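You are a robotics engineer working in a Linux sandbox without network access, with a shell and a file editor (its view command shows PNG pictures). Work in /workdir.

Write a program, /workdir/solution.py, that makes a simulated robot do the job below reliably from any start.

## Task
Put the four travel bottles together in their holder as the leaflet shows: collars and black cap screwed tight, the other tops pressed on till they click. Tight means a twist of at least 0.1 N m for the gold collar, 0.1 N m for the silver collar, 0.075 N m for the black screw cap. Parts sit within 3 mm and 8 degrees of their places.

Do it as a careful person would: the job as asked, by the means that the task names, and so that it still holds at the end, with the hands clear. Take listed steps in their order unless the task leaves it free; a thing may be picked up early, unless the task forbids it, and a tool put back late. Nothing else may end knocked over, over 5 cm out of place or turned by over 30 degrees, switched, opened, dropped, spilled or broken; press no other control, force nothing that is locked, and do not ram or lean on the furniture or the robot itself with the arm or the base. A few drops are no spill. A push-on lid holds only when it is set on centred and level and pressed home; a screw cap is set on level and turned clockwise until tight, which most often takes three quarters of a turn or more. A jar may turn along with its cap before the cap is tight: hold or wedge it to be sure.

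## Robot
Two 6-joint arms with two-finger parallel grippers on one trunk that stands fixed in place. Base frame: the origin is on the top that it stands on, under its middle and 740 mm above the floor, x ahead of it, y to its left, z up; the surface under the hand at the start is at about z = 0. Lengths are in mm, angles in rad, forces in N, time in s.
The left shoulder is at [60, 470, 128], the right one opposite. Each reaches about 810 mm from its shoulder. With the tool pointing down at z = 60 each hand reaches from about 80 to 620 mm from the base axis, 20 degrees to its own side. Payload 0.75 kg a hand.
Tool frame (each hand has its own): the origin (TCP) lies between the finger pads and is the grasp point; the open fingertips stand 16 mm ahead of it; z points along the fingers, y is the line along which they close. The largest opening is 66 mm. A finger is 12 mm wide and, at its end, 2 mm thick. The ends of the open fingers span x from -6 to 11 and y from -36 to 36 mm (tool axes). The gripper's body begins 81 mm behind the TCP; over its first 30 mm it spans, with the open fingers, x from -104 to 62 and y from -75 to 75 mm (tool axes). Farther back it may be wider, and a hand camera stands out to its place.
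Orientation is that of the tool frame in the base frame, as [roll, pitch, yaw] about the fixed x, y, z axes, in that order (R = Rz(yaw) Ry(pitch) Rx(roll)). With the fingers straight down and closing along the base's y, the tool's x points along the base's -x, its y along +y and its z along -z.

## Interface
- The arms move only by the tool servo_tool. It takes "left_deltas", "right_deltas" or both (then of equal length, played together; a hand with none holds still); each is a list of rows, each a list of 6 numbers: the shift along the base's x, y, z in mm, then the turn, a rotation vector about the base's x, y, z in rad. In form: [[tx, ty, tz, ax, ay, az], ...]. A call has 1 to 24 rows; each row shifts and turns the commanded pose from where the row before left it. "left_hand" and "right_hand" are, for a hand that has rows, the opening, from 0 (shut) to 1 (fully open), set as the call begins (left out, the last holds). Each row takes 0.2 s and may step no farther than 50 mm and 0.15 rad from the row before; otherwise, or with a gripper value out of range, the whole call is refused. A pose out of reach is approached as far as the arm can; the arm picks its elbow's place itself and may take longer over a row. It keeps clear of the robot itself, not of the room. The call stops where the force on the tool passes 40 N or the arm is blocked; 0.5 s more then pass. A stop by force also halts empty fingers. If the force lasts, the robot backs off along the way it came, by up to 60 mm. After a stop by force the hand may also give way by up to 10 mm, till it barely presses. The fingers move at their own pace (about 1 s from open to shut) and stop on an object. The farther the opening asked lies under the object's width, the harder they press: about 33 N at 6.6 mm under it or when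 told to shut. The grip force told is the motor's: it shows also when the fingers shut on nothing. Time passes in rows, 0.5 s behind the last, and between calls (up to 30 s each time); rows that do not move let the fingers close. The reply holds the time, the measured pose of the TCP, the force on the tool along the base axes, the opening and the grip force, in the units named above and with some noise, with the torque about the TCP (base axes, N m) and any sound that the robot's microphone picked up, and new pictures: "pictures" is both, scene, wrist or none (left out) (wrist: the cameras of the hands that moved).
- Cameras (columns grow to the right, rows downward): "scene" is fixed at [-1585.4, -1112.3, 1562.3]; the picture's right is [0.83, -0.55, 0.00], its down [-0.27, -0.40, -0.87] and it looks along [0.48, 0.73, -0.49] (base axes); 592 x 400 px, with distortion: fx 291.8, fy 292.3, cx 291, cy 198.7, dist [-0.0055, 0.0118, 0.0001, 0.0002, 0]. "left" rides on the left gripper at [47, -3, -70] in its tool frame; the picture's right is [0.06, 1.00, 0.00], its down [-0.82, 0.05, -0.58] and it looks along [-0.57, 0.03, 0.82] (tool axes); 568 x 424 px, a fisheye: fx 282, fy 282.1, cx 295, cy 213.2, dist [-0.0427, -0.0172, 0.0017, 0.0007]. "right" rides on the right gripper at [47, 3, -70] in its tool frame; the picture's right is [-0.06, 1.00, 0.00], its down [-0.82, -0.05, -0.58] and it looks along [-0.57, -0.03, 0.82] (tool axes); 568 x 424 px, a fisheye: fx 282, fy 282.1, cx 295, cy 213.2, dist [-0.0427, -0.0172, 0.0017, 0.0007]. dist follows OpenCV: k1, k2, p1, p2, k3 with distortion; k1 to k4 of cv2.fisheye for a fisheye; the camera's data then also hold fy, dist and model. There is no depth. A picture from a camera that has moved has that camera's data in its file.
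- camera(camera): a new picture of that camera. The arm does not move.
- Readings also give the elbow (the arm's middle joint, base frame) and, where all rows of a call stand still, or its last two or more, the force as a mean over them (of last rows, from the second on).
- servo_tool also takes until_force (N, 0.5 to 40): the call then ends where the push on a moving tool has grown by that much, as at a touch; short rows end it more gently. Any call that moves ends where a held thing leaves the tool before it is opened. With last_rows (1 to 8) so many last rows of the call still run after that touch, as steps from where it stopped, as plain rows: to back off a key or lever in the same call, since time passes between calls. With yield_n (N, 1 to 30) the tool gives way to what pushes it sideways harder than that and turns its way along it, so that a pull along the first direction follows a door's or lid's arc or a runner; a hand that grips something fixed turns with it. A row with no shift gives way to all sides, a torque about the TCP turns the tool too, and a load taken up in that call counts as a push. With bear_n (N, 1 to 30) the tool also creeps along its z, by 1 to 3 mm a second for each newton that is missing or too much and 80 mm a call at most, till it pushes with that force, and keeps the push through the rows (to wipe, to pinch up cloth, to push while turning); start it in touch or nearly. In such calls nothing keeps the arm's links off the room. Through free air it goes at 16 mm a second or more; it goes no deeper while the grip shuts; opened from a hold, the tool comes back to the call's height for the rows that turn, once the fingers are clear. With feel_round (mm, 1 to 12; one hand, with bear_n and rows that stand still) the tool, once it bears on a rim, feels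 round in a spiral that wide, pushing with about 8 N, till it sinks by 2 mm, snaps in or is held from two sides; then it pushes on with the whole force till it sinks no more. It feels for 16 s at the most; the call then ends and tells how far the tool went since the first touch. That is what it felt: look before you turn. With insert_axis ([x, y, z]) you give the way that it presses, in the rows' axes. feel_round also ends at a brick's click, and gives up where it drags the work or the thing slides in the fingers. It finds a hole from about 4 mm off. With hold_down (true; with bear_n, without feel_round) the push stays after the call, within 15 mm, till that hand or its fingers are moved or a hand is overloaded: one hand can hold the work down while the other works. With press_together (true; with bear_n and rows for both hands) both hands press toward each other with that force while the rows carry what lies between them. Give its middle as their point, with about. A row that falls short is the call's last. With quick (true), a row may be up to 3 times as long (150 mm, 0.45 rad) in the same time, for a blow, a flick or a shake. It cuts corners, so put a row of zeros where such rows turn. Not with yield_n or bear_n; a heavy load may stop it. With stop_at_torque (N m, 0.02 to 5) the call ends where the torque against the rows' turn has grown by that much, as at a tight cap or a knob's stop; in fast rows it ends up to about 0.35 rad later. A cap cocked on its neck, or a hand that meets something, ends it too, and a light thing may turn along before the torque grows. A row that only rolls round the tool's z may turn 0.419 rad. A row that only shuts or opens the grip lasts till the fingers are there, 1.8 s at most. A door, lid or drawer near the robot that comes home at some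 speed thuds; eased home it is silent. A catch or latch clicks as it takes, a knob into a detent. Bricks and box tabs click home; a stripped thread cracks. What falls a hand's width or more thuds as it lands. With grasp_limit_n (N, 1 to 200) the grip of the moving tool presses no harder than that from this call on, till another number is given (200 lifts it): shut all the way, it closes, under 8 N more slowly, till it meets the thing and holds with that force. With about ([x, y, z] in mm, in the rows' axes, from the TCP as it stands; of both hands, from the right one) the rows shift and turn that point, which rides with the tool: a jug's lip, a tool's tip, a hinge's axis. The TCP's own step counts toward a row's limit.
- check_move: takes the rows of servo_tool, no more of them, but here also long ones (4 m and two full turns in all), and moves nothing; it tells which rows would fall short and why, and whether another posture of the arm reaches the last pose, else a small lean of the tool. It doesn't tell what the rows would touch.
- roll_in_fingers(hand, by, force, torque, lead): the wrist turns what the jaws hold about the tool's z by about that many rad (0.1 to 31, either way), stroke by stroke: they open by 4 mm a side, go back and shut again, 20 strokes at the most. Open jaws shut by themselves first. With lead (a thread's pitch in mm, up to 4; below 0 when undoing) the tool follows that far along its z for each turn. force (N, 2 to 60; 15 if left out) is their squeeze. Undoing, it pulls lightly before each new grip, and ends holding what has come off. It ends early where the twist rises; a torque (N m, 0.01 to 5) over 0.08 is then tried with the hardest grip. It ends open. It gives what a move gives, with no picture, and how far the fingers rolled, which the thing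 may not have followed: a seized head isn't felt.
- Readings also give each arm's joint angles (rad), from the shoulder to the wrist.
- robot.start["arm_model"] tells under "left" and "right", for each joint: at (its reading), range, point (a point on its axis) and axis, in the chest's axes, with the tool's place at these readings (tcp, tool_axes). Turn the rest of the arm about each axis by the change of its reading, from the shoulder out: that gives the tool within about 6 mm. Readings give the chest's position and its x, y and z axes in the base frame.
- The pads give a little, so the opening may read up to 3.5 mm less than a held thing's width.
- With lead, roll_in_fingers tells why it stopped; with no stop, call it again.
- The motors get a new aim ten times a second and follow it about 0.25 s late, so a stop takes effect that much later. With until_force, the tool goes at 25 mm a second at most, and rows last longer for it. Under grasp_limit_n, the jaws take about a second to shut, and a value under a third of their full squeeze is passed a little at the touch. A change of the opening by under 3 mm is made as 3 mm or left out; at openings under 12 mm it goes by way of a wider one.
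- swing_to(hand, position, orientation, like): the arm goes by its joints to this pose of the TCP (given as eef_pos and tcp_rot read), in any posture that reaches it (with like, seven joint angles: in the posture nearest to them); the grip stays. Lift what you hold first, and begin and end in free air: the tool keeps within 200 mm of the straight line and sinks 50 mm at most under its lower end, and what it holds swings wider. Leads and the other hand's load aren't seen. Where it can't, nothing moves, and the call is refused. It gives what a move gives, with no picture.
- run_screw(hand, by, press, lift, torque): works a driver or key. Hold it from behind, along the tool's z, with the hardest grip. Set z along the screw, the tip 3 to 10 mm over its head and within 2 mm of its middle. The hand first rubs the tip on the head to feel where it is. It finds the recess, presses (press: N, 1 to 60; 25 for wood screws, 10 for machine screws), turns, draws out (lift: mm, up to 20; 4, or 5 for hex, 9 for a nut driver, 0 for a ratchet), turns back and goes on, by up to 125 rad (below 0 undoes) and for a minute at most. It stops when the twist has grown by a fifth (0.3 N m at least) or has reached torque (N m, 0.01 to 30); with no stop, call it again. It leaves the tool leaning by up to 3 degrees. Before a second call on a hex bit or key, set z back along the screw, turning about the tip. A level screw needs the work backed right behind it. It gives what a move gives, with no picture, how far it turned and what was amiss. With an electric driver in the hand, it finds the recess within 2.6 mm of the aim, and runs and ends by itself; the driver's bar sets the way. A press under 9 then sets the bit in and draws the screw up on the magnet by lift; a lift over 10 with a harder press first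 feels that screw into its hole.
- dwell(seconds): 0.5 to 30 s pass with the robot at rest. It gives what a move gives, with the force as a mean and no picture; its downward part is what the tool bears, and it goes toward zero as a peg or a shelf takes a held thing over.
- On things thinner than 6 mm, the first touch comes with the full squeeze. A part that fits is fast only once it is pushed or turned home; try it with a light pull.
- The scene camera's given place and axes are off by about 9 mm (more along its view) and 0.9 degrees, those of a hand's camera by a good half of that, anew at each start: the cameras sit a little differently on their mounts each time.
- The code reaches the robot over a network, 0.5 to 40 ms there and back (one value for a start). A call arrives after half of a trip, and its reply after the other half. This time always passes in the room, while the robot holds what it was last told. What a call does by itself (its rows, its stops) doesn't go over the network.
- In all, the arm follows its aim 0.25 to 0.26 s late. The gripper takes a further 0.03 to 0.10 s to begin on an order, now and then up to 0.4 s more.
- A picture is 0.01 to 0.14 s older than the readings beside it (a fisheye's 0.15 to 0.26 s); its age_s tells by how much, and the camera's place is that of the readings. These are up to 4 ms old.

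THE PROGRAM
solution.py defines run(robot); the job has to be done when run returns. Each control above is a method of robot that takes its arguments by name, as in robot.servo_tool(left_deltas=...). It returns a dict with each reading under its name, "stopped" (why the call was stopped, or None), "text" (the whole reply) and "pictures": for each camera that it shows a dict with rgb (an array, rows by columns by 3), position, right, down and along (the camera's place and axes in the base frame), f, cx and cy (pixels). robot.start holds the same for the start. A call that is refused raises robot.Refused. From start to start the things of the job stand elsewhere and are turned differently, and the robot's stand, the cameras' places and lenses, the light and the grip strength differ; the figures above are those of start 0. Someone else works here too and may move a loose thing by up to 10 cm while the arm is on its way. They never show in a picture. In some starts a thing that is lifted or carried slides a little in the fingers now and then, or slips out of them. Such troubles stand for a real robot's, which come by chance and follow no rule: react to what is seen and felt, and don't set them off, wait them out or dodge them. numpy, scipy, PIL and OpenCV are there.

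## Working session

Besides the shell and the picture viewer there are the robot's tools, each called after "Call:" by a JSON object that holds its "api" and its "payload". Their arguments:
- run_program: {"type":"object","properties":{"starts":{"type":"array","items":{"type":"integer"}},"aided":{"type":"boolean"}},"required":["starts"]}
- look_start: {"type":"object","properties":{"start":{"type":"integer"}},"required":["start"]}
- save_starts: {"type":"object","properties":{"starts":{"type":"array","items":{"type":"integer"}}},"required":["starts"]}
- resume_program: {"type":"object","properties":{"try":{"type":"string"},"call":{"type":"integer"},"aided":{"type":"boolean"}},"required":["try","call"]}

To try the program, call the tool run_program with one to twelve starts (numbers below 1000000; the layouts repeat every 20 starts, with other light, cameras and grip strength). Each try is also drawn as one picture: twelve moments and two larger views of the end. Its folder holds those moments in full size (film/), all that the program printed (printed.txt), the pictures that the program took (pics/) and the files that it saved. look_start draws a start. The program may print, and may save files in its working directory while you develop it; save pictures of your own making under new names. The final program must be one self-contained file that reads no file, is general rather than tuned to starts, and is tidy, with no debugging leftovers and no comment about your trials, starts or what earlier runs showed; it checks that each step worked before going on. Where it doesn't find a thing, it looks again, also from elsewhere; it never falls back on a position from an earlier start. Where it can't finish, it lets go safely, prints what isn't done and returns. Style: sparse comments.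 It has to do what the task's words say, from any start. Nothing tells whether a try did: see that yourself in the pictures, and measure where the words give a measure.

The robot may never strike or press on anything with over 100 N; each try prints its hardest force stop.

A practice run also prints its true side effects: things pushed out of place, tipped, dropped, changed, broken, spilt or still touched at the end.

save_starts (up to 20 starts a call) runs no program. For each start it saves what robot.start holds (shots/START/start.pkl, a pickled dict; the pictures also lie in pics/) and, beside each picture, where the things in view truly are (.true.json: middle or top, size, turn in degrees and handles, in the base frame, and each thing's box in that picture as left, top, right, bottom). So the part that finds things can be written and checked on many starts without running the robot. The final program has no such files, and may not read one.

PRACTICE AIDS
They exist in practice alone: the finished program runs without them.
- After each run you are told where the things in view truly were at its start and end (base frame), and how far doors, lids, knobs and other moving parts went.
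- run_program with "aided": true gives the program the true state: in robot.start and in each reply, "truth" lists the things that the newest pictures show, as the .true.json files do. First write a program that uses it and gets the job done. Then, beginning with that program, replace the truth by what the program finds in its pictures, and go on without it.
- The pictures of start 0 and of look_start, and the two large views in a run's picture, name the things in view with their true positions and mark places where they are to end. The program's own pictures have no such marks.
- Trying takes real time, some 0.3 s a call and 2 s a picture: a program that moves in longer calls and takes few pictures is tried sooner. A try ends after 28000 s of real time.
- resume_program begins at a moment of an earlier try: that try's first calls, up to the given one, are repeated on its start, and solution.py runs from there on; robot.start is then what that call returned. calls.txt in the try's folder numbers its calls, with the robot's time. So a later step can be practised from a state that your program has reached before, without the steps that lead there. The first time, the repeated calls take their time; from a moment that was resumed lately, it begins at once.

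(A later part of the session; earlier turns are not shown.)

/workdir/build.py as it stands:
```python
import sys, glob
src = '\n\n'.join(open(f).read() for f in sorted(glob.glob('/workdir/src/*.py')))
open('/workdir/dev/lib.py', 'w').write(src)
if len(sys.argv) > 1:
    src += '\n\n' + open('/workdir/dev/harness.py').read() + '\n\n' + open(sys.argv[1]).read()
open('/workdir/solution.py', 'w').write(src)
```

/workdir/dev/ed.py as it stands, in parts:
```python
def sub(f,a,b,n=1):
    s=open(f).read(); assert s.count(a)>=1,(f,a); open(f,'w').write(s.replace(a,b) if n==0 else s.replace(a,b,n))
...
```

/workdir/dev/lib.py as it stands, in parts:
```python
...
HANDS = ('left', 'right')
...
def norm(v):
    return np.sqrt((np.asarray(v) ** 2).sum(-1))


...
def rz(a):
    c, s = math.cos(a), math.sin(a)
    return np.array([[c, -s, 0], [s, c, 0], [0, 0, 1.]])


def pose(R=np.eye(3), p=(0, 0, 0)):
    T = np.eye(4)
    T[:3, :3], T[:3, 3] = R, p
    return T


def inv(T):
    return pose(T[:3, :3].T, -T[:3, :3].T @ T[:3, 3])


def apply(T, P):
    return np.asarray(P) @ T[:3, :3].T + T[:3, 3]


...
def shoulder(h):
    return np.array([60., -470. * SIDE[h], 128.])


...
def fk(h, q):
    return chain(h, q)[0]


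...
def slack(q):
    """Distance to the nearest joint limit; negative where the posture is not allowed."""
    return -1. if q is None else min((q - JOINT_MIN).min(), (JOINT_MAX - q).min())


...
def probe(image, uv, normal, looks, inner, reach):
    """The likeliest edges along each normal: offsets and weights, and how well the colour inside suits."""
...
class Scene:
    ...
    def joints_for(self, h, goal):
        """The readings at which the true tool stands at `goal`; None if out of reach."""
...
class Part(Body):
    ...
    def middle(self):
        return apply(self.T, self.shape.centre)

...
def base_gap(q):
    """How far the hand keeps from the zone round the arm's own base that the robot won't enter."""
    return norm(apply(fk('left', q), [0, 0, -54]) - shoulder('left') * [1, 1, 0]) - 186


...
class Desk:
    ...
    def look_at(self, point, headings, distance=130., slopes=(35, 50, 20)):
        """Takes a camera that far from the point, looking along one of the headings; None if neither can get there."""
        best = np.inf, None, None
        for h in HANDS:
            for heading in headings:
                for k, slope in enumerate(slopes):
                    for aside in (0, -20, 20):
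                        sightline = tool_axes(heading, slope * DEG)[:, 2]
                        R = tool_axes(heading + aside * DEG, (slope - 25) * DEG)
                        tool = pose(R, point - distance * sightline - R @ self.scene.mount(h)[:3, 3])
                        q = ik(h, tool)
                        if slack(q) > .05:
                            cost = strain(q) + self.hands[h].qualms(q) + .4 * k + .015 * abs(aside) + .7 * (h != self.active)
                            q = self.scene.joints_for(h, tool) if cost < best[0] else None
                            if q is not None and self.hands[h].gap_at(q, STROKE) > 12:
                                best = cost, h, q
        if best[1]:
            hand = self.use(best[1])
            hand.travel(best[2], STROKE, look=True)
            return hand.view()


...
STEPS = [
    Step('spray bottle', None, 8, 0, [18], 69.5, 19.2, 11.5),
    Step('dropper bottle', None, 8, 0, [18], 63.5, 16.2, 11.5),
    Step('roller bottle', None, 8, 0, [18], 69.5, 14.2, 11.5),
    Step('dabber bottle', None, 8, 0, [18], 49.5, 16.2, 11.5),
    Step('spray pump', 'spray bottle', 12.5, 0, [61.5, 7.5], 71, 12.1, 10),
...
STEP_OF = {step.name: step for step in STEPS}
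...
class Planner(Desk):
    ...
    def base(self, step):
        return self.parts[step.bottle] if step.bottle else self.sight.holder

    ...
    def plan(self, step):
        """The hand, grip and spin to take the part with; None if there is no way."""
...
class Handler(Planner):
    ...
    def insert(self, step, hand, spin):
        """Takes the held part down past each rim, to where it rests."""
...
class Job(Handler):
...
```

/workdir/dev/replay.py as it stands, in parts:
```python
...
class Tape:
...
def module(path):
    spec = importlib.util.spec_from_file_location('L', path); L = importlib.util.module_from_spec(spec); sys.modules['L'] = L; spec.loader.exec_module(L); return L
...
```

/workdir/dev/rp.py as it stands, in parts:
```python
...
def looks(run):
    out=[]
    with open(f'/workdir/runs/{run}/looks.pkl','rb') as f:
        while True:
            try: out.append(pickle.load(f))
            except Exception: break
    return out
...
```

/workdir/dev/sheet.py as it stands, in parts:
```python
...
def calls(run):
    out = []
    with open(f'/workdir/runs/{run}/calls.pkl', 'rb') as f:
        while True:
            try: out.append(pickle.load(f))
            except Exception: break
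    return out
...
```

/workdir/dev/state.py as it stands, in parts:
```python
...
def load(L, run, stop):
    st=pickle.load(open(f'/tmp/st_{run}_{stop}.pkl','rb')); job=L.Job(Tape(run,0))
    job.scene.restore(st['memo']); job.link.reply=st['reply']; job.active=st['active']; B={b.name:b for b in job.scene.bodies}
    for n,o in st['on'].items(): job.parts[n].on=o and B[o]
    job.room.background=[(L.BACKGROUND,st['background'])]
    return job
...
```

```bash
cd /workdir && cat > /tmp/op.py <<'E'
import sys,re,glob,collections; sys.path.insert(0,'/workdir/dev')
from sheet import calls
import numpy as np
from lib import STEP_OF
D=collections.defaultdict(list)
for d in sorted(glob.glob('/workdir/runs/03[12]_*')):
    run=d.split('/')[-1]; t=open(d+'/out.txt').read(); C=calls(run)
    takes=[(int(m.group(1)),m.group(2),m.group(3),m.group(4)) for m in re.finditer(r'\[(\d+) \d+s\] ([a-z ]+) take (left|right) (\(.*?\)|\S+) \[',t)]
    for k,(i,n,h,g) in enumerate(takes):
        end=takes[k+1][0] if k+1<len(takes) else len(C)-1
        for j in range(i+1,end+1):
            if C[j][1].get(h+'_hand')==0:
                key=eval(g); w=STEP_OF[n].grips[key].width; o=C[j][2][h+'_opening']; lo=o
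                for jj in range(j+1,end+1):
                    if h+'_hand' in C[jj][1] or C[jj][2].get('stopped'): break
                    lo=min(lo,C[jj][2].get(h+'_opening',99))
                D[n,key[0] if isinstance(key,tuple) else ''].append((round(o-w,1),round(lo-w,1),round(C[j][2][h+'_finger_force']))); break
for k,v in D.items():
    v=np.array(v); s=np.sort(v[:,0]); print(k,len(v),'first',s[:5],np.median(s),s[-4:],'lowest',np.sort(v[:,1])[:6])
print(sorted(D['red bulb',''],key=lambda r:r[2]))
E
python /tmp/op.py
```

```text
('spray bottle', '') 36 first [-1.7 -1.6 -1.6 -1.6 -1.6] -1.3 [-1. -1. -1. -1.] lowest [-1.7 -1.6 -1.6 -1.6 -1.6 -1.6]
('dropper bottle', '') 35 first [-1.8 -1.7 -1.7 -1.6 -1.6] -1.4 [-1.2 -1.2 -1.1 -1. ] lowest [-1.8 -1.7 -1.7 -1.6 -1.6 -1.6]
('roller bottle', '') 35 first [-1.7 -1.6 -1.6 -1.5 -1.5] -1.4 [-1.2 -1.2 -1.2 -1.2] lowest [-1.7 -1.6 -1.6 -1.5 -1.5 -1.5]
('dabber bottle', '') 35 first [-1.8 -1.8 -1.7 -1.7 -1.6] -1.4 [-1.2 -1.2 -1.2 -1.2] lowest [-1.8 -1.8 -1.7 -1.7 -1.6 -1.6]
('spray pump', '') 28 first [-5.3 -5.1 -5.1 -5.1 -1.8] -1.65 [-1.5 -1.5 -1.4 -1.3] lowest [-5.3 -5.1 -5.1 -5.1 -1.8 -1.8]
('pipette', '') 25 first [-8.2 -1.4 -1.4 -1.4 -1.4] -1.2 [-1.2 -1.2 -1.2 -1. ] lowest [-8.2 -1.4 -1.4 -1.4 -1.4 -1.4]
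('roller ball', '') 30 first [-2.2 -2.2 -2.1 -2.  -2. ] -1.9 [-1.8 -1.8 -1.7 -1.6] lowest [-2.2 -2.2 -2.2 -2.1 -2.  -2. ]
('glass stopper', '') 31 first [-1.2 -1.1 -1.1 -1.1 -1.1] -0.9 [-0.7 -0.6 -0.6 -0.6] lowest [-1.2 -1.1 -1.1 -1.1 -1.1 -1.1]
('gold collar', '') 64 first [-27.2  -1.8  -1.8  -1.8  -1.8] -1.35 [-0.9 -0.9 -0.9 -0.9] lowest [-27.2  -1.9  -1.9  -1.9  -1.8  -1.8]
('silver collar', '') 69 first [-9.2 -1.9 -1.8 -1.7 -1.7] -1.3 [-0.8 -0.8 -0.8 -0.8] lowest [-9.2 -2.  -1.9 -1.9 -1.8 -1.8]
('black screw cap', '') 63 first [-1.8 -1.8 -1.8 -1.7 -1.7] -1.3 [-1.  -1.  -0.9 -0.8] lowest [-1.9 -1.8 -1.8 -1.8 -1.7 -1.7]
('spray head', '') 26 first [-14.  -14.   -4.8  -1.8  -1.1] -0.9 [-0.7 -0.7 -0.6 -0.6] lowest [-14.  -14.   -4.8  -4.8  -3.5  -1.1]
('red bulb', '') 42 first [-4.4 -4.4 -4.4 -4.2 -4.2] -3.6500000000000004 [-3.  -2.8 -2.6 -1.3] lowest [-4.4 -4.4 -4.4 -4.2 -4.2 -4.2]
('blue cap', '') 25 first [-1.8 -1.8 -1.8 -1.8 -1.7] -1.6 [-0.9 -0.9 -0.8 -0.7] lowest [-1.8 -1.8 -1.8 -1.8 -1.7 -1.7]
('black screw cap', 'ends') 3 first [-0.8 -0.8 -0.7] -0.8 [-0.8 -0.8 -0.7] lowest [-0.8 -0.8 -0.7]
('blue cap', 'ends') 4 first [-3.7 -3.4 -3.2 -2.9] -3.3 [-3.7 -3.4 -3.2 -2.9] lowest [-3.7 -3.4 -3.4 -3.2]
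('dabber bottle', 'body') 4 first [-1.3 -1.1 -1.  -1. ] -1.05 [-1.3 -1.1 -1.  -1. ] lowest [-1.3 -1.1 -1.  -1. ]
('dropper bottle', 'body') 2 first [-1. -1.] -1.0 [-1. -1.] lowest [-1. -1.]
('roller bottle', 'body') 4 first [-1.2 -1.1 -1.  -0.6] -1.05 [-1.2 -1.1 -1.  -0.6] lowest [-1.2 -1.1 -1.  -0.9]
('pipette', 'tube') 2 first [-1.3 -1.3] -1.3 [-1.3 -1.3] lowest [-1.3 -1.3]
[(-3.2, -3.2, 23), (-2.6, -2.6, 23), (-3.0, -3.1, 24), (-3.1, -3.1, 24), (-3.6, -3.6, 26), (-2.8, -2.8, 28), (-3.3, -3.3, 28), (-3.2, -3.2, 28), (-3.5, -3.5, 29), (-3.2, -3.2, 30), (-3.5, -3.5, 30), (-3.5, -3.5, 30), (-3.2, -3.2, 32), (-3.2, -3.2, 33), (-3.8, -3.8, 33), (-3.5, -3.5, 33), (-3.5, -3.5, 33), (-3.2, -3.2, 33), (-3.2, -3.2, 33), (-3.7, -4.1, 33), (-3.6, -3.9, 33), (-3.9, -4.2, 33), (-1.3, -1.3, 33), (-3.5, -3.5, 33), (-4.4, -4.4, 33), (-4.2, -4.2, 33), (-4.0, -4.0, 33), (-4.4, -4.4, 33), (-4.4, -4.4, 33), (-4.0, -4.0, 33), (-4.2, -4.2, 33), (-4.2, -4.2, 33), (-4.0, -4.0, 33), (-4.1, -4.1, 33), (-4.1, -4.1, 33), (-4.1, -4.1, 33), (-4.1, -4.1, 33), (-4.1, -4.1, 33), (-4.1, -4.1, 33), (-4.1, -4.1, 33), (-3.7, -3.7, 33), (-4.1, -4.1, 33)]
```

```bash
cd /workdir && python - <<'E'
import sys; sys.path.insert(0,'dev')
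from rp import *
C=calls('032_start148')
print([t for t in C[503][2]['truth'] if 'black' in t['name']] or [t for c in C[:30] for t in c[2].get('truth',[]) if 'black' in t['name']][:1])
for i in range(503,533):
    n,k,r=C[i]
    if 'right_deltas' not in k: continue
    q=np.delete(np.array(r['right_joint angles']),2); print(i,len(k['right_deltas']),np.array(r['right_eef_pos']),q,'basegap %.0f'%base_gap(q),np.array(r['right_elbow']), 'X' if 'body' in r['text'] else '')
E
grep -h "robot's body" runs/03[12]_*/out.txt | wc -l; grep -c "robot's body" runs/03[12]_*/out.txt | grep -v ":0"; cat src/a_geo.py | sed -n 60,155p
```

```text
[{'name': 'black screw cap', 'centre': [183.0, -405.0, 11.0], 'size': [22.0, 22.0, 30.0], 'yaw': 60.0, 'tilt': 90, 'foot_top_z': [0.0, 22.0]}]
506 18 [ 214.9 -406.2   60. ] [ 0.6  -0.39  2.58 -0.2   1.08  2.27] basegap 20 [  10.9 -503.9  427.8] X
507 3 [ 214.7 -406.1   59.9] [ 0.6  -0.39  2.58 -0.2   1.08  2.27] basegap 20 [  10.9 -503.9  427.8] 
508 5 [ 212.5 -408.2   87.5] [ 0.6  -0.46  2.52 -0.19  1.21  2.25] basegap 34 [  -7.  -516.   423.1] 
509 8 [ 202.9 -398.6   71.7] [ 0.72 -0.37  2.53 -0.22  1.21  2.42] basegap 24 [  19.8 -504.9  428.9] X
510 3 [ 202.9 -398.7   71.2] [ 0.72 -0.37  2.53 -0.22  1.21  2.42] basegap 23 [  21.1 -504.   428.9] 
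511 5 [ 201.3 -400.8   99.6] [ 0.72 -0.43  2.47 -0.21  1.34  2.4 ] basegap 39 [   7.  -517.1  425. ] 
512 8 [ 202.2 -400.1   78.5] [ 0.73 -0.41  2.53 -0.23  1.22  2.33] basegap 26 [  11.  -514.1  426.9] X
513 3 [ 202.2 -400.1   78.4] [ 0.73 -0.41  2.53 -0.23  1.22  2.33] basegap 26 [  11.  -514.1  426.9] 
514 5 [ 198.9 -402.7  104.8] [ 0.73 -0.48  2.48 -0.22  1.34  2.3 ] basegap 39 [  -2.9 -526.9  421.9] 
515 7 [ 196.6 -400.1   95.7] [ 0.77 -0.44  2.5  -0.23  1.32  2.35] basegap 33 [   6.9 -521.   425. ] X
516 3 [ 197.1 -400.1   95. ] [ 0.77 -0.44  2.5  -0.23  1.32  2.35] basegap 33 [   7.8 -520.2  425.1] 
517 5 [ 196.1 -401.8  121.3] [ 0.77 -0.48  2.43 -0.23  1.44  2.33] basegap 51 [  -1.9 -530.1  420.9] 
518 7 [ 204.7 -402.3   74.8] [ 0.7  -0.4   2.54 -0.22  1.2   2.39] basegap 24 [  11.9 -510.1  428.1] X
519 3 [ 204.7 -402.3   74.7] [ 0.7  -0.4   2.54 -0.22  1.2   2.39] basegap 24 [  11.9 -510.1  428.1] 
520 5 [ 202.6 -403.2  101.7] [ 0.7  -0.46  2.48 -0.21  1.32  2.37] basegap 40 [  -1.9 -522.   423.1] 
521 7 [ 197.6 -397.6   81.6] [ 0.76 -0.38  2.51 -0.23  1.28  2.49] basegap 27 [  19.9 -508.   428.9] X
522 3 [ 197.6 -397.6   81.6] [ 0.76 -0.38  2.51 -0.23  1.28  2.49] basegap 27 [  19.9 -508.   428.9] 
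523 5 [ 195.9 -400.2  108.9] [ 0.76 -0.44  2.45 -0.22  1.4   2.47] basegap 43 [   7.  -521.1  425.2] 
524 8 [ 196.6 -399.8   90. ] [ 0.76 -0.42  2.5  -0.23  1.3   2.4 ] basegap 30 [   9.9 -517.9  426.1] X
525 3 [ 196.7 -399.9   89.6] [ 0.76 -0.42  2.5  -0.23  1.3   2.39] basegap 30 [  11.  -517.1  426.1] 
526 5 [ 194.6 -402.5  117.1] [ 0.76 -0.48  2.45 -0.23  1.42  2.36] basegap 46 [  -2.  -528.9  422. ] 
527 7 [ 200.4 -402.7   84.9] [ 0.72 -0.43  2.52 -0.22  1.26  2.39] basegap 28 [   7.  -516.   426.1] X
528 3 [ 200.5 -402.5   84.4] [ 0.72 -0.43  2.52 -0.22  1.26  2.39] basegap 27 [   7.  -516.   426.1] 
529 5 [ 198.1 -405.8  111. ] [ 0.71 -0.49  2.47 -0.21  1.38  2.36] basegap 42 [  -6.9 -528.   421. ] 
530 7 [ 196.5 -404.6   97.5] [ 0.73 -0.44  2.49 -0.22  1.34  2.43] basegap 33 [   5.1 -518.9  425. ] X
531 3 [ 196.5 -404.6   97.4] [ 0.73 -0.44  2.49 -0.22  1.34  2.43] basegap 33 [   5.1 -518.9  425. ] 
532 5 [ 194.6 -407.8  126.9] [ 0.73 -0.5   2.42 -0.22  1.47  2.4 ] basegap 53 [  -7.1 -529.9  420. ] 
13
runs/032_start148/out.txt:9
runs/032_start154/out.txt:4
    return T


def inv(T):
    return pose(T[:3, :3].T, -T[:3, :3].T @ T[:3, 3])


def apply(T, P):
    return np.asarray(P) @ T[:3, :3].T + T[:3, 3]


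def shifted(T, d):
    return pose(T[:3, :3], T[:3, 3] + d)


def nudged(T, twist):
    return pose(rot(twist[3:6]) @ T[:3, :3], T[:3, 3] + twist[:3])


def twist_to(T, goal):
    return np.r_[goal[:3, 3] - T[:3, 3], rotvec(goal[:3, :3] @ T[:3, :3].T)]


def carry_over(lever):
    """Maps a twist about one point to the same twist about the point `lever` away."""
    A = np.eye(6)
    A[:3, 3:] = cross(np.eye(3), lever).T
    return A


def turn_onto(a, b):
    c = cross(a, b)
    return rot(unit(c) * math.atan2(norm(c), a @ b))


def tool_axes(heading, tilt):
    """Fingers down, leaning forward along `heading` by `tilt`; the camera is behind them."""
    return rz(heading) @ ry(math.pi - tilt)


def shoulder(h):
    return np.array([60., -470. * SIDE[h], 128.])


def chain(h, q):
    """Tool pose, and a point and the axis of each joint."""
    s, base = SIDE[h], shoulder(h)
    R1 = rz(s * q[0])
    elbow = base + R1 @ ry(q[1]) @ np.array([UPPER_ARM[0], 0, UPPER_ARM[1]])
    R3 = R1 @ ry(q[1] + q[2])
    wrist = elbow + FOREARM * R3[:, 2]
    R4 = R3 @ rz(s * q[3])
    R = R4 @ ry(q[4]) @ rz(s * q[5])
    points = np.array([base, base, elbow, wrist, wrist, wrist])
    axes = np.array([s * UP, R1[:, 1], R1[:, 1], s * R3[:, 2], R4[:, 1], s * R[:, 2]])
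    return pose(R, wrist + WRIST * R[:, 2]), points, axes


def fk(h, q):
    return chain(h, q)[0]


def jacobian(h, q):
    T, points, axes = chain(h, q)
    return np.r_[cross(axes, T[:3, 3] - points).T, axes.T]


def ik(h, T):
    s, a, b = SIDE[h], math.hypot(*UPPER_ARM), FOREARM
    x, y, z = T[:3, 3] - WRIST * T[:3, 2] - shoulder(h)
    d = math.sqrt(x * x + y * y + z * z)
    if not 60 < d < a + b:
        return None
    azimuth = math.atan2(y, x)
    upper = math.atan2(math.hypot(x, y), z) - math.acos((a * a + d * d - b * b) / (2 * a * d))
    fore = upper + math.pi - math.acos((a * a + b * b - d * d) / (2 * a * b))
    lift = upper - math.atan2(*UPPER_ARM)
    M = (rz(azimuth) @ ry(fore)).T @ T[:3, :3]
    return np.array([s * azimuth, lift, fore - lift, s * math.atan2(M[1, 2], M[0, 2]),
                     math.acos(min(1, max(-1, M[2, 2]))), s * math.atan2(M[2, 1], -M[2, 0])])


def slack(q):
    """Distance to the nearest joint limit; negative where the posture is not allowed."""
    return -1. if q is None else min((q - JOINT_MIN).min(), (JOINT_MAX - q).min())


def gravity_load(h, q):
    T, points, axes = chain(h, q)
    masses = ((.8, .35 * points[1] + .65 * points[2], 2), (.35, .6 * points[2] + .4 * points[3], 3),
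              (.4, .2 * points[2] + .8 * points[3], 4), (.7, points[3] + 85 * T[:3, 2] - 8 * T[:3, 0], 6))
    torque = np.zeros(6)
    for mass, centre, n in masses:
        arm = (centre - points[:n]) / 1000
        torque[:n] += 9.81 * mass * (axes[:n, 1] * arm[:, 0] - axes[:n, 0] * arm[:, 1])
    return torque
```

```bash
cd /workdir && ls dev /tmp/*.py | tr '\n' ' '; grep -l "check_move" dev/*.py runs/*/solution.py | head; grep -c "robot's body" runs/*/out.txt 2>/dev/null | grep -v ":0"; df -h /workdir | tail -1; sed -n 1,30p src/a_geo.py
```

```text
/tmp/a.py /tmp/b.py /tmp/bf.py /tmp/c.py /tmp/d.py /tmp/e.py /tmp/e1.py /tmp/f.py /tmp/g.py /tmp/h.py /tmp/hm.py /tmp/j.py /tmp/jaw.py /tmp/lib_020.py /tmp/lib_021.py /tmp/op.py /tmp/p.py /tmp/p2.py /tmp/p3.py /tmp/p4.py /tmp/q.py /tmp/q2.py /tmp/q3.py /tmp/q4.py /tmp/q5.py /tmp/q6.py /tmp/q7.py /tmp/q8.py /tmp/r.py /tmp/r58.py /tmp/s.py /tmp/t1.py /tmp/tri.py /tmp/v.py /tmp/w.py /tmp/w2.py /tmp/w3.py /tmp/w4.py  dev: __pycache__ ba.py ed.py ex.py fake.py feas.py geo.py harness.py hold0.py hold1.py kin1.py kin2.py kin3.py lg.py lib.py m_exp1.py m_exp2.py m_exp3.py m_fault.py m_inspect.py m_job.py m_p2.py m_probe.py m_stair.py m_survey.py mkres.py ov.sh plot.py relog.py replay.py rp.py sheet.py show.py state.py steps.py tilts.py tt.py dev/m_p2.py
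dev/m_probe.py
runs/002_start0/solution.py
runs/025_start1/solution.py
runs/026_start1/solution.py
runs/029_start1/solution.py
runs/030_start1/solution.py
runs/008_start2/out.txt:1
runs/021_start61/out.txt:9
runs/021_start68/out.txt:1
runs/028_start86/out.txt:2
runs/032_start148/out.txt:9
runs/032_start154/out.txt:4
/dev/vda        252G   18G   64G  22% /
import itertools
import math

import cv2
import numpy as np
from scipy.spatial import ConvexHull
from scipy.spatial.transform import Rotation

# ---------------------------------------------------------------- geometry and arm kinematics

HANDS = ('left', 'right')
SIDE = {'left': -1., 'right': 1.}
OTHER = {'left': 'right', 'right': 'left'}
UP = np.array([0., 0., 1.])
DEG = math.pi / 180
UPPER_ARM, FOREARM, WRIST = (60., 300.), 300., 199.7
JOINT_MIN = np.array([-1.2, -1.1, .36, -2.3, .15, -2.95])
JOINT_MAX = np.array([2.6, 1.17, 2.95, 2.3, 2.13, 2.95])
STROKE = 66.


def rot(w):
    return cv2.Rodrigues(np.asarray(w, float))[0]


def rotvec(R):
    return Rotation.from_matrix(R).as_rotvec()


def norm(v):
```

```bash
cd /workdir && cat dev/m_p2.py dev/m_probe.py; ls runs/030_start1 runs/029_start1 runs/026_start1; cat /tmp/bf.py
```

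```text
def run(robot):
    import pickle
    job = Job(robot); out = []; st = STEP_OF['black screw cap']; p = job.parts[st.name]
    h = 'right'; hand = job.use(h); job.active = h
    hand.arm.run([hand.raised(hand.arm.q, 120)]); hand.arm.run([station(h, 260, -250, 250, 0, 0)])
    q0 = hand.arm.q
    def ok(q):
        hi = hand.raised(q, 120); path = [q0 + (hi - q0) * k / 12 for k in range(13)] + [hi + (q - hi) * k / 8 for k in range(1, 9)]
        rows = [twist_to(fk(h, a), fk(h, b)).tolist() for a, b in zip(path, path[1:])]
        try: text = robot.check_move(right_deltas=rows)['text']
        except robot.Refused as e: text = 'REFUSED ' + str(e)
        out.append((np.array(path), text)); return text
    T = p.resting(LYING, np.array([125, -336.]), -167 * DEG)
    for flip in (0, 1):
        for key, g in st.grips.items():
            for spin in SPINS:
                tool = T @ pose(rz(spin)) @ inv(g.T)
                if tool[2, 2] > -.4 or abs(tool[2, 1]) > .45: continue
                q = ik(h, tool)
                if slack(q) < .02 or job.room.gap(tool, 30, floor=6) < -1: continue
                print(flip, key, round(spin / DEG), 'bg %.0f' % base_gap(q), 'gap %.0f' % job.room.gap(tool, 30, floor=60), q.round(2), ok(q)[:110].replace('right hand would fall short: ', ''))
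        T = T @ pose(ry(math.pi), 30 * UP)
    rng = np.random.default_rng(3)
    while len(out) < 1300:
        a, r = rng.uniform(-1.3, 2.1), rng.uniform(125, 215)
        R = rz(rng.uniform(0, 6.28)) @ ry(math.pi - rng.uniform(0, 50) * DEG) @ rz(rng.uniform(0, 6.28))
        q = ik(h, pose(R, [60 + r * math.cos(a), -470 + r * math.sin(a), rng.uniform(15, 50)]))
        if abs(R[2, 1]) < .45 and slack(q) > .04 and -45 < base_gap(q) < 40: ok(q)
    pickle.dump(out, open('probe.pkl', 'wb'))
Arm.follow = _follow
def run(robot):
    import pickle
    job = Job(robot); rng = np.random.default_rng(1); out = []
    h = 'right'; hand = job.use(h); hand.travel(station(h, 330, -300, 300, 0, 0), STROKE)
    q0 = hand.arm.q
    while len(out) < 1500:
        p = [rng.uniform(0, 280), rng.uniform(-560, 200), rng.uniform(15, 130)]
        R = rz(rng.uniform(0, 6.28)) @ ry(math.pi - rng.uniform(0, 65) * DEG) @ rz(rng.uniform(0, 6.28))
        if abs(R[2, 1]) > .45: continue
        q = ik(h, pose(R, p))
        if slack(q) < .04: continue
        g = hand.gap_at(q, 40)
        d = distance_to(np.vstack([apply(fk(h, q), WRIST_POINTS), [p]]), STANDING, 200).min()
        if g < -15 or (d > 70 and q[2] < 2.5 and rng.random() > .1): continue
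        try: path = hand.route(q, 40)
        except Trouble: continue
        path = [q0] + [path[int(k)] for k in np.linspace(0, len(path) - 1, 21)[1:]]
        rows = [twist_to(fk(h, a), fk(h, b)).tolist() for a, b in zip(path, path[1:])]
        try: text = robot.check_move(right_deltas=rows)['text']
        except robot.Refused as e: text = 'REFUSED ' + str(e)
        out.append((np.array(path), text))
        if len(out) < 4: print(text[:400])
    pickle.dump(out, open('probe.pkl', 'wb'))
runs/026_start1:
calls.txt
film
film.png
pics
printed.txt
probe.pkl
solution.py

runs/029_start1:
calls.txt
film
film.png
pics
printed.txt
solution.py

runs/030_start1:
calls.txt
film
film.png
pics
printed.txt
probe.pkl
solution.py
import sys,pickle,re; sys.path.insert(0,'/workdir/dev')
from lib import *
from scipy.optimize import minimize
np.set_printoptions(precision=1,suppress=True,linewidth=200)
Q,Y=[],[]
for f in ('026','030'):
    for path,text in pickle.load(open(f'/workdir/runs/{f}_start1/probe.pkl','rb')):
        if 'every row' in text: Q+=[path[-1]]; Y+=[1]
        elif "robot's body" in text:
            k=int(re.search(r'short: row (\d+)',text).group(1)); Q+=[path[k],path[k-1]]; Y+=[0,1]
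Q,Y=np.array(Q),np.array(Y); T=np.array([fk('right',q) for q in Q]); T[:,:3,3]-=[60,-470,0]
near=norm(T[:,:2,3])<300; T,Y,Q=T[near],Y[near],Q[near]; print(len(Y),(Y==0).sum())
def gaps(p,K,sym):
    out=[]
    for k in range(K):
        c,r=p[1+4*k:4+4*k],p[4+4*k]
        for s in ((1,-1) if sym else (1,)):
            P=T[:,:3,:3]@(c*[1,s,1])+T[:,:3,3]; out.append(np.hypot(norm(P[:,:2]),np.maximum(P[:,2]-p[0],0))-r)
    return np.min(out,0)
def loss(p,K,sym): return np.logaddexp(0,-(2*Y-1)*gaps(p,K,sym)/2.5).mean()
bg=np.array([base_gap(q) for q in Q]); print('old', min(((bg>t)!=Y).sum() for t in range(-10,20)))
rng=np.random.default_rng(0)
for K,sym in ((1,0),(1,1),(2,1),(3,1)):
    best=None
    for i in range(14):
        p=np.r_[rng.uniform(0,100),np.c_[rng.uniform(-60,60,(K,2)),rng.uniform(-130,0,K),rng.uniform(130,180,K)].ravel()]
        r=minimize(loss,p,(K,sym),method='BFGS',options=dict(maxiter=150))
        if best is None or r.fun<best.fun: best=r
    g=gaps(best.x,K,sym); print(K,sym,round(best.fun,3),best.x,'wrong',((g>0)!=Y).sum(),'fail above',np.sort(g[Y==0])[-6:],'ok below',np.sort(g[Y==1])[:6])
```

```bash
cd /workdir && python build.py dev/m_job.py && timeout 550 python /tmp/bf.py; python - <<'E'
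import sys,re; sys.path.insert(0,'/workdir/dev')
from rp import *
for run in ('032_start154','032_start148'):
  for i,(n,k,r) in enumerate(calls(run)):
    if "robot's body" in r.get('text',''):
        h='left' if 'left_deltas' in k else 'right'; q=np.delete(np.array(r[h+'_joint angles']),2); T=fk(h,q)
        print(run,i,h,q,'bg %.0f'%base_gap(q),'foot in tool',apply(inv(T),shoulder(h)*[1,1,0]).round(),'shoulder in tool',apply(inv(T),shoulder(h)).round(),re.search('short by.*',r['text']).group(0))
E
```

```text
2980 783
old 671
1 0 0.767 [ 20.2  -2.8  -1.1 -50.7 180.9] wrong 667 fail above [20.7 21.  22.2 24.3 35.7 48.4] ok below [-32.7 -30.2 -29.5 -27.8 -27.5 -26.8]
1 1 0.514 [ 21.4  -0.4  30.8 -38.  155.7] wrong 507 fail above [32.8 34.3 42.1 47.  61.3 80. ] ok below [-15.3 -14.8 -13.8 -13.1 -12.9 -12.7]
2 1 0.389 [ 19.2  -5.8  23.4 -99.6 178.3   1.7  34.9 -17.8 143.1] wrong 467 fail above [15.5 16.4 18.2 18.8 26.3 35.1] ok below [-17.2 -14.7 -14.6 -14.2 -13.8 -13.2]
3 1 0.361 [  18.3  -63.4   -1.5 -125.1  154.1   -2.4  -32.9  -69.5  164.2    2.7  -36.1  -11.5  139. ] wrong 461 fail above [14.1 14.1 14.6 15.9 16.9 18.2] ok below [-18.  -15.4 -14.5 -14.  -13.8 -13.6]
032_start154 322 right [ 2.42 -0.46  2.54  0.18  1.21 -2.31] bg 26 foot in tool [-48. 142.  96.] shoulder in tool [-76. 143. -29.] short by 3.0 mm and 0.052 rad)
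032_start154 434 right [ 2.43 -0.46  2.55  0.18  1.2  -2.37] bg 24 foot in tool [-57. 137.  94.] shoulder in tool [-85. 136. -31.] short by 3.0 mm and 0.052 rad)
032_start154 442 right [ 2.42 -0.5   2.5   0.17  1.29 -2.48] bg 35 foot in tool [-69. 127. 114.] shoulder in tool [-97. 124. -11.] short by 8.0 mm and 0.0 rad)
032_start154 613 right [ 2.4  -0.47  2.56  0.18  1.2  -2.42] bg 21 foot in tool [-63. 132.  93.] shoulder in tool [-90. 130. -32.] short by 3.0 mm and 0.035 rad)
032_start148 506 right [ 0.6  -0.39  2.58 -0.2   1.08  2.27] bg 20 foot in tool [ -51. -156.   71.] shoulder in tool [ -76. -155.  -54.] short by 5.0 mm and 0.035 rad)
032_start148 509 right [ 0.72 -0.37  2.53 -0.22  1.21  2.42] bg 24 foot in tool [ -52. -140.   93.] shoulder in tool [ -89. -142.  -29.] short by 4.0 mm and 0.017 rad)
032_start148 512 right [ 0.73 -0.41  2.53 -0.23  1.22  2.33] bg 26 foot in tool [ -36. -146.   95.] shoulder in tool [ -72. -148.  -28.] short by 13.0 mm and 0.087 rad)
032_start148 515 right [ 0.77 -0.44  2.5  -0.23  1.32  2.35] bg 33 foot in tool [ -27. -138.  114.] shoulder in tool [ -67. -141.   -7.] short by 4.0 mm and 0.017 rad)
032_start148 518 right [ 0.7  -0.4   2.54 -0.22  1.2   2.39] bg 24 foot in tool [ -47. -144.   92.] shoulder in tool [ -82. -144.  -31.] short by 13.0 mm and 0.035 rad)
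032_start148 521 right [ 0.76 -0.38  2.51 -0.23  1.28  2.49] bg 27 foot in tool [ -49. -132.  105.] shoulder in tool [ -91. -134.  -16.] short by 13.0 mm and 0.035 rad)
032_start148 524 right [ 0.76 -0.42  2.5  -0.23  1.3   2.4 ] bg 30 foot in tool [ -34. -137.  109.] shoulder in tool [ -75. -140.  -12.] short by 6.0 mm and 0.035 rad)
032_start148 527 right [ 0.72 -0.43  2.52 -0.22  1.26  2.39] bg 28 foot in tool [ -42. -139.  103.] shoulder in tool [ -79. -140.  -20.] short by 4.0 mm and 0.017 rad)
032_start148 530 right [ 0.73 -0.44  2.49 -0.22  1.34  2.43] bg 33 foot in tool [ -36. -131.  118.] shoulder in tool [ -77. -134.   -3.] short by 25.0 mm and 0.07 rad)
```

```bash
cd /workdir && cat > /tmp/bf2.py <<'E'
import sys,pickle,re; sys.path.insert(0,'/workdir/dev')
from lib import *
from sheet import calls
from scipy.optimize import minimize
np.set_printoptions(precision=1,suppress=True,linewidth=200)
Q,Y=[],[]
for f in ('026','030'):
    for path,text in pickle.load(open(f'/workdir/runs/{f}_start1/probe.pkl','rb')):
        if 'every row' in text: Q+=[path[-1]]; Y+=[1]
        elif "robot's body" in text:
            k=int(re.search(r'short: row (\d+)',text).group(1)); Q+=[path[k],path[k-1]]; Y+=[0,1]
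E=[]
for run in ('032_start154','032_start148','028_start86','021_start61','021_start68'):
  for i,(n,k,r) in enumerate(calls(run)):
    if "robot's body" in r.get('text',''):
        h='left' if 'left_deltas' in k else 'right'; E.append(np.delete(np.array(r[h+'_joint angles']),2))
pickle.dump((Q,Y,E),open('/tmp/bq.pkl','wb'))
E
python /tmp/bf2.py; cat > /tmp/bf3.py <<'E'
import sys,pickle,re; sys.path.insert(0,'/workdir/dev')
from lib import *
from scipy.optimize import minimize
np.set_printoptions(precision=1,suppress=True,linewidth=200)
Q,Y,E=pickle.load(open('/tmp/bq.pkl','rb')); Q,Y,E=np.array(Q),np.array(Y),np.array(E)
def tf(Q):
    T=np.array([fk('right',q) for q in Q]); T[:,:3,3]-=[60,-470,0]; return T
T=tf(Q); near=norm(T[:,:2,3])<300; T,Y,Q=T[near],Y[near],Q[near]; TE=tf(E)
def gaps(p,T,K,mode):
    out=[]; top,bx,by,cx=p[:4]
    for k in range(K):
        c,r=p[4+4*k:7+4*k],p[7+4*k]
        for s in (1,-1):
            P=T[:,:3,:3]@(c*[1,s,1])+T[:,:3,3]-[cx*(mode>0),0,0]
            if mode==0: d=np.hypot(norm(P[:,:2]),np.maximum(P[:,2]-top,0))
            elif mode==1: d=np.hypot(np.maximum(norm(P[:,:2])-bx,0),np.maximum(P[:,2]-top,0))
            else: d=norm(np.maximum(np.c_[abs(P[:,0])-bx,abs(P[:,1])-by,P[:,2]-top],0))
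            out.append(d-r)
    return np.min(out,0)
def loss(p,K,mode): return np.logaddexp(0,-(2*Y-1)*gaps(p,T,K,mode)/2.).mean()
rng=np.random.default_rng(0)
for K,mode in ((2,0),(2,1),(2,2),(3,1),(3,2)):
    best=None
    for i in range(8):
        p=np.r_[rng.uniform(0,100),50,50,0,np.c_[rng.uniform(-40,40,(K,2)),rng.uniform(-130,0,K),rng.uniform(130,180,K)-60*(mode>0)].ravel()]
        r=minimize(loss,p,(K,mode),method='BFGS',options=dict(maxiter=120))
        if best is None or r.fun<best.fun: best=r
    g=gaps(best.x,T,K,mode); print(K,mode,round(best.fun,3),best.x,'wrong',((g>0)!=Y).sum(),'fail above',np.sort(g[Y==0])[-6:],'ok below',np.sort(g[Y==1])[:6],'\n   events',gaps(best.x,TE,K,mode),flush=True)
E
timeout 500 python /tmp/bf3.py
```

```text
2 0 0.438 [ 19.4  50.   50.    0.    1.7 -34.9 -17.7 143.1  -5.5  23.7 -98.3 177.6] wrong 473 fail above [15.4 16.2 18.  19.5 27.1 36.2] ok below [-17.4 -14.9 -14.8 -13.9 -13.8 -13.4] 
   events [10.2  8.5 20.1  6.9  7.   8.8  8.7 14.3  8.9 11.1 11.9 10.8 15.2  9.6  9.6  3.6  3.3  3.6  4.   3.2  3.7  3.9  3.   3.2 -0.9]
2 1 0.389 [ 47.9  58.7  50.   -0.4  -6.  -23.4 -94.2 113.7   1.8  33.9 -14.   78.7] wrong 439 fail above [13.3 14.2 16.1 19.  25.5 35.2] ok below [-15.7 -14.6 -11.7 -11.7 -11.3 -10.9] 
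   events [ 7.9  6.1 18.5  4.5  6.1  6.8  6.8 13.2  6.9  9.  10.3  9.  14.1  8.6  8.6  3.6  1.8  1.5  1.8  1.3  1.6  1.8  1.   1.2 -1.7]
2 2 0.412 [ 30.8  18.5  15.1  -2.5  -5.  -27.4 -88.6 150.2   2.1  35.1 -16.2 120. ] wrong 454 fail above [15.  15.9 19.5 21.9 30.9 41.3] ok below [-17.5 -14.7 -13.9 -13.6 -13.3 -12.9] 
   events [ 4.4  2.7 14.8  1.3  5.4  6.4  6.4 12.   6.6  8.6  9.4  8.4 12.9 11.5 11.5  1.6  0.9  1.1  1.4  0.7  1.2  1.3  0.5  0.7 -3.2]
3 1 0.346 [  51.4   65.9   50.    -0.3  -10.7   19.2 -116.1  114.1    3.8   34.2   -0.5   62.4   -1.5  -34.9  -51.1   84.3] wrong 414 fail above [12.6 13.1 14.3 14.9 15.  19.8] ok below [-16.4 -14.3 -13.2 -12.9 -11.9 -11.9] 
   events [ 8.7  7.3 18.   5.8 10.8  8.6  7.6 11.8  8.5  9.   9.4  9.  12.5 -0.8 -0.8  7.4  5.   3.   2.2  3.6  2.9  3.1  2.6  2.7  2.4]
3 2 0.384 [ 32.4  15.6  16.7   1.3   2.1  34.3 -15.9 118.3 -67.9  16.5 -99.5 107.7  -2.4 -36.5 -75.3 138. ] wrong 436 fail above [15.9 16.1 17.  17.  17.6 19. ] ok below [-18.  -14.3 -14.1 -13.7 -13.  -12.8] 
   events [ 9.5  7.7 19.1  6.   5.7  6.4  6.3 11.7  6.5  8.3  9.2  8.3 12.6 16.4 16.4  1.7  0.9  0.9  1.1  0.6  1.   1.1  0.4  0.5 -3.2]
```

```bash
cd /workdir && cat dev/steps.py dev/feas.py; ls /tmp/st_* /tmp/steps* 2>/dev/null | head -40; sed -n '/end?/,$p' runs/031_start101/out.txt | grep -A14 "black screw cap take" | head -30 | cut -c1-170
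```

```text
"""steps.py run...: replays runs and pickles the scene state at the start of each step"""
import sys, os, pickle
sys.path.insert(0,'/workdir/dev')
from replay import *
for run in sys.argv[1:]:
    src=open(f'/workdir/runs/{run}/solution.py').read()
    d=f'/tmp/rl/{run}'; os.makedirs(d,exist_ok=True); os.chdir(d)
    src=src.replace("_pk.dump((name, k, r), s.f); s.f.flush()","pass"); open('m2.py','w').write(src)
    L=module(d+'/m2.py'); out=sys.stdout
    f=L.Job.carry_out
    def co(job,step,f=f):
        st=dict(memo=job.scene.memo(),reply={k:v for k,v in job.link.reply.items() if k!='pictures'},active=job.active,on={n:p.on and p.on.name for n,p in job.parts.items()},background=job.room.background[0][1])
        pickle.dump(st,open(f'/tmp/st_{run}_s{L.STEPS.index(step)}.pkl','wb'))
        return f(job,step)
    L.Job.carry_out=co
    replay(L,run,9999); sys.stdout=out; print(run,'ok')
"""feas.py runs steps n: share of random drop poses for which a plan exists"""
import sys; sys.path.insert(0,'/workdir/dev')
from state import *
import time, collections, math
L=module('/workdir/dev/lib.py')
def drops(job, st, n, rng):
    p=job.parts[st.name]; a=p.middle[:2]; b=job.target(st)[:2,3]; pts=L.skin(p.shape,6); pts=pts[p.shape.distance(pts)<.5]; pts=np.vstack([pts,p.shape.corners[::3]])
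    out=[]
    while len(out)<n:
        spot=a+(b-a)*(rng.random() if rng.random()<.5 else 0)+rng.normal(0,35,2)
        u=rng.random()
        if p.square: stance=L.LYING if u<.8 else L.UPRIGHT
        elif 'collar' in p.name: stance=L.UPRIGHT if u<.6 else L.INVERTED if u<.85 else L.LYING
        elif p.name in L.HANGS: stance=L.LYING
        else: stance=L.LYING if u<.7 else L.UPRIGHT
        T=p.resting(stance,spot,rng.random()*2*math.pi)
        if L.distance_to(L.apply(T,pts),job.room.shapes([p]),20).min()>0: out.append(T)
    return out
if __name__=='__main__':
  runs=sys.argv[1].split(','); steps=eval(sys.argv[2]); n=int(sys.argv[3])
  for k in steps:
    st=L.STEPS[k]; C=collections.Counter(); t=time.time(); bad=[]
    for run in runs:
        job=load(L,'031_start'+run,f's{k}'); p=job.parts[st.name]
        for i,T in enumerate(drops(job,st,n,np.random.default_rng(k*1000+int(run)))):
            p.T,p.on=T,None
            job.due=st
            if job.plan(st): C['ok']+=1; continue
            if np.isfinite(job.costs(st,T,33).min()): why='noplace'
            else:
                loose=[(q,q.T) for q in job.parts.values() if q is not p and not q.on]
                for q,_ in loose: q.T=None
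                why='loose' if np.isfinite(job.costs(st,T,33).min()) else 'fixture'
                for q,U in loose: q.T=U
            C[why]+=1; bad.append('%s#%d %s %s %s'%(run,i,why,p.middle[:2].round(),T[:3,2].round(1)))
    print(st.name,dict(C),'%.0fs'%(time.time()-t),flush=True)
    if len(sys.argv)>4: print('   '+'\n   '.join(bad),flush=True)
/tmp/st_021_start60_197.pkl
/tmp/st_021_start60_45.pkl
/tmp/st_021_start61_428.pkl
/tmp/st_021_start62_29.pkl
/tmp/st_021_start63_78.pkl
/tmp/st_021_start65_143.pkl
/tmp/st_021_start66_125.pkl
/tmp/st_021_start66_62.pkl
/tmp/st_021_start67_110.pkl
/tmp/st_021_start69_80.pkl
/tmp/st_031_start101_26.pkl
/tmp/st_031_start106_s0.pkl
/tmp/st_031_start106_s1.pkl
/tmp/st_031_start106_s10.pkl
/tmp/st_031_start106_s11.pkl
/tmp/st_031_start106_s12.pkl
/tmp/st_031_start106_s13.pkl
/tmp/st_031_start106_s2.pkl
/tmp/st_031_start106_s3.pkl
/tmp/st_031_start106_s4.pkl
/tmp/st_031_start106_s5.pkl
/tmp/st_031_start106_s6.pkl
/tmp/st_031_start106_s7.pkl
/tmp/st_031_start106_s8.pkl
/tmp/st_031_start106_s9.pkl
/tmp/st_031_start107_s0.pkl
/tmp/st_031_start107_s1.pkl
/tmp/st_031_start107_s10.pkl
/tmp/st_031_start107_s11.pkl
/tmp/st_031_start107_s12.pkl
/tmp/st_031_start107_s13.pkl
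/tmp/st_031_start107_s2.pkl
/tmp/st_031_start107_s3.pkl
/tmp/st_031_start107_s4.pkl
/tmp/st_031_start107_s5.pkl
/tmp/st_031_start107_s6.pkl
/tmp/st_031_start107_s7.pkl
/tmp/st_031_start107_s8.pkl
/tmp/st_031_start107_s9.pkl
/tmp/st_031_start91_s0.pkl
[396 771s] black screw cap take right -125 [120 -340 z11 tilt90] (125 -336 z0 yaw-167 tilt90)
[404 797s]     in hand off [-2.  0.  2.] 0deg [420 -42 z32 tilt90] (420 -35 z18 yaw-176 tilt89)
[410 805s]   set down [420 -40 z11 tilt90] (420 -33 z-1 yaw-179 tilt90)
[410 805s] black screw cap take left -60 [420 -40 z11 tilt90] (420 -33 z-1 yaw-179 tilt90)
[412 814s]     unseen ['roller bottle', 'roller ball'] ['(291 37 z8 yaw0 tilt0)', '(291 37 z74 yaw-165 tilt0)']
[413 816s]     unseen ['roller bottle', 'roller ball'] ['(291 37 z8 yaw0 tilt0)', '(291 37 z74 yaw-165 tilt0)']
[420 831s]     unseen ['roller ball'] ['(291 37 z74 yaw-165 tilt0)']
[423 834s]     unseen ['roller ball'] ['(291 37 z74 yaw-165 tilt0)']
[428 842s]     unseen ['roller ball'] ['(291 37 z74 yaw-165 tilt0)']
[428 842s]   left  [-0.   0.   4.2] (290 37 z76 yaw-158 tilt0) (290 37 z8 yaw0 tilt0)
[428 842s] black screw cap take left 0 [291 32 z76 tilt0] (290 37 z76 yaw-158 tilt0)
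[430 852s]     unseen ['roller ball'] ['(291 37 z74 yaw-165 tilt0)']
[431 854s]     unseen ['roller ball'] ['(291 37 z74 yaw-165 tilt0)']
[464 887s]   stroke False 29 5.8rad med 0.12 max 0.17 [0.11 0.14 0.13 0.12 0.12] F[-1  1  7] M[-0.07 -0.02  0.12] op 20.7 28N
[467 892s]     unseen ['roller ball'] ['(291 37 z74 yaw-165 tilt0)']
[467 892s]   left  [ 0.  -0.   1.2] (290 37 z73 yaw-118 tilt0) (290 37 z8 yaw-3 tilt0)
[467 892s] black screw cap take left 0 [291 31 z73 tilt0] (290 37 z73 yaw-118 tilt0)
[469 902s]     unseen ['roller ball'] ['(291 37 z74 yaw-165 tilt0)']
[470 903s]     unseen ['roller ball'] ['(291 37 z74 yaw-165 tilt0)']
[502 935s]   stroke True 52 9.8rad med 0.13 max 0.25 [0.21 0.23 0.25 0.27 0.44] F[  5 -10   4] M[ 0.28  0.11 -0.14] op 20.4 28N
[505 940s]     unseen ['roller ball'] ['(291 37 z74 yaw-165 tilt0)']
[505 940s]   left FAST [-0.1 -0.  -0.1] (290 37 z72 yaw21 tilt0) (290 37 z8 yaw-1 tilt0)
[505 940s] spray head take left -15 [63 -135 z0 tilt0] (65 -132 z0 yaw-83 tilt0)
[514 965s]     unseen ['spray pump'] ['(290 160 z20 yaw45 tilt0)']
[515 966s]     unseen ['spray pump'] ['(290 160 z20 yaw45 tilt0)']
[519 970s]   press False F[ 2 -2  4] M[-0.02  0.07 -0.04] op 12.9 28N
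[522 974s]     unseen ['spray pump'] ['(291 160 z20 yaw46 tilt0)']
[522 974s]   left  [-0.  -0.4  6.4] (291 160 z104 yaw-159 tilt0) (290 160 z8 yaw1 tilt0)
[522 974s] spray head click [293 154 z105 tilt1] (291 160 z104 yaw-159 tilt0)
[523 976s]     unseen ['spray pump'] ['(291 160 z20 yaw46 tilt0)']
```

```bash
cd /workdir && cp -r src /tmp/src_032 && cp dev/lib.py /tmp/lib_032.py && grep -n "def looks" -A14 dev/rp.py && python - <<'E'
import sys; sys.path.insert(0,'dev')
from ed import *
sub('src/f_room.py','''    return norm(apply(fk('left', q), [0, 0, -54]) - shoulder('left') * [1, 1, 0]) - 186
''','''    points = apply(fk('left', q), [(2, 35, -18), (2, -35, -18), (-5.5, 24, -98), (-5.5, -24, -98)])
    return (norm(points - [*shoulder('left')[:2], 19]) - [143, 143, 178, 178]).min()
''')
sub('src/h_desk.py',"                        if slack(q) > .05:\n","                        if slack(q) > .05 and base_gap(q) > 20:\n")
sub('src/h_desk.py',"        best = np.inf, None, None\n        for h in HANDS:\n            for heading","        best = 9., None, None\n        for h in HANDS:\n            for heading")
E
python build.py dev/m_job.py; cat > dev/at.py <<'E'
"""at_step(L, run, k): a Job in the state noted just before step k's first take"""
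import sys, re, pickle, glob; sys.path.insert(0,'/workdir/dev')
from replay import *
from sheet import calls
import functools
@functools.lru_cache(2)
def data(run):
    N=[]; f=open(f'/workdir/runs/{run}/looks.pkl','rb')
    while True:
        try: N.append(pickle.load(f))
        except Exception: break
    return N,calls(run),open(f'/workdir/runs/{run}/out.txt').read()
def at_call(L,run,i,k):
    N,C,t=data(run); job=L.Job(Tape(run,0)); n=[n for n in N if n[0]<=i][-1]; sc=job.scene
    sc.x,sc.seen_from=n[3].copy(),dict(n[4])
    for b,(T,h) in zip(sc.bodies,n[5]): b.T,b.hand=T,h
    job.link.reply=[c[2] for c in C[:i+1] if 'time_s' in c[2]][-1]; job.active=n[1]
    job.room.background=[(L.BACKGROUND,L.pose(p=job.sight.holder.T[:3,3]))]
    for j,st in enumerate(L.STEPS):
        p=job.parts[st.name]; p.on=job.base(st) if j<k else job.sight.rack if st.name in L.HANGS and p.T is not None and p.T[2,2]>.9 else None
    job.due=L.STEPS[k]
    return job
def at_step(L,run,k):
    m=re.search(r'\[(\d+) \d+s\] '+L.STEPS[k].name+' take',data(run)[2])
    if not m: return None
    job=at_call(L,run,int(m.group(1)),k)
    return None if any(p.T is None or p.hand for p in job.parts.values()) else job
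E
cat > /tmp/nb.py <<'E'
import sys; sys.path.insert(0,'/workdir/dev')
from at import *
A=module('/tmp/lib_032.py'); B=module('/workdir/dev/lib.py')
for d in sorted(glob.glob('/workdir/runs/03[12]_*')):
    run=d.split('/')[-1]
    for k in range(14):
        job=at_step(B,run,k)
        if not job: continue
        st=B.STEPS[k]; p=job.parts[st.name]
        if min(B.norm(p.middle[:2]-B.shoulder(h)[:2]) for h in B.HANDS)>215: continue
        s='%s %s %s'%(run,st.name,p.middle[:2].round())
        for L in (A,B):
            job=at_step(L,run,k); st=L.STEPS[k]; p=job.parts[st.name]; g=job.plan(st)
            if g:
                q=job.scene.joints_for(g[0],p.T@L.pose(L.rz(g[2]))@L.inv(g[1].T)); s+=' | %s %s old %.0f new %.0f'%(g[0],[a for a,v in st.grips.items() if v is g[1]][0],A.base_gap(q),B.base_gap(q))
            else: s+=' | none'
        print(s,flush=True)
E
timeout 550 python /tmp/nb.py
```

```text
101:def looks(run):
102-    out=[]
103-    with open(f'/workdir/runs/{run}/looks.pkl','rb') as f:
104-        while True:
105-            try: out.append(pickle.load(f))
106-            except Exception: break
107-    return out
108-def set_state(sc,L):
109-    sc.x=L[3].copy(); sc.seen_from=dict(L[4])
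110-    for b,(T,h) in zip(sc.bodies,L[5]): b.T,b.hand=T,h
031_start101 black screw cap [ 120. -340.] | right -125 old 5 new -4 | right ('ends', -1) old -0 new 0
031_start107 roller bottle [180. 308.] | left 15 old 42 new 59 | left 15 old 42 new 59
031_start107 gold collar [ 229. -353.] | right 15 old 30 new 27 | right -15 old 45 new 54
031_start119 spray head [ 163. -293.] | right 15 old 33 new 29 | right 15 old 37 new 34
031_start127 roller bottle [181. 307.] | left 15 old 41 new 58 | left 15 old 41 new 58
031_start127 gold collar [ 228. -355.] | right 15 old 30 new 27 | right -15 old 46 new 54
031_start92 blue cap [ 224. -488.] | right 75 old 20 new 32 | right 75 old 20 new 32
031_start93 spray head [ 220. -336.] | right -30 old 60 new 61 | right -30 old 60 new 61
031_start99 spray head [ 163. -292.] | right 15 old 33 new 29 | right 15 old 38 new 35
032_start141 black screw cap [ 120. -337.] | right -125 old 5 new -5 | right ('ends', -1) old -1 new -0
032_start142 gold collar [ 221. -423.] | right -30 old 27 new 22 | right -15 old 18 new 29
032_start142 blue cap [ 171. -308.] | right 60 old 36 new 29 | right 60 old 36 new 29
032_start144 roller bottle [235. 372.] | left 0 old 58 new 70 | left 0 old 58 new 70
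032_start148 dropper bottle [181. 361.] | left -15 old 35 new 44 | left 0 old 21 new 36
032_start155 gold collar [ 115. -281.] | right -15 old 43 new 64 | right -15 old 43 new 64
032_start157 silver collar [154. 346.] | left -30 old 18 new 17 | left -30 old 16 new 29
```

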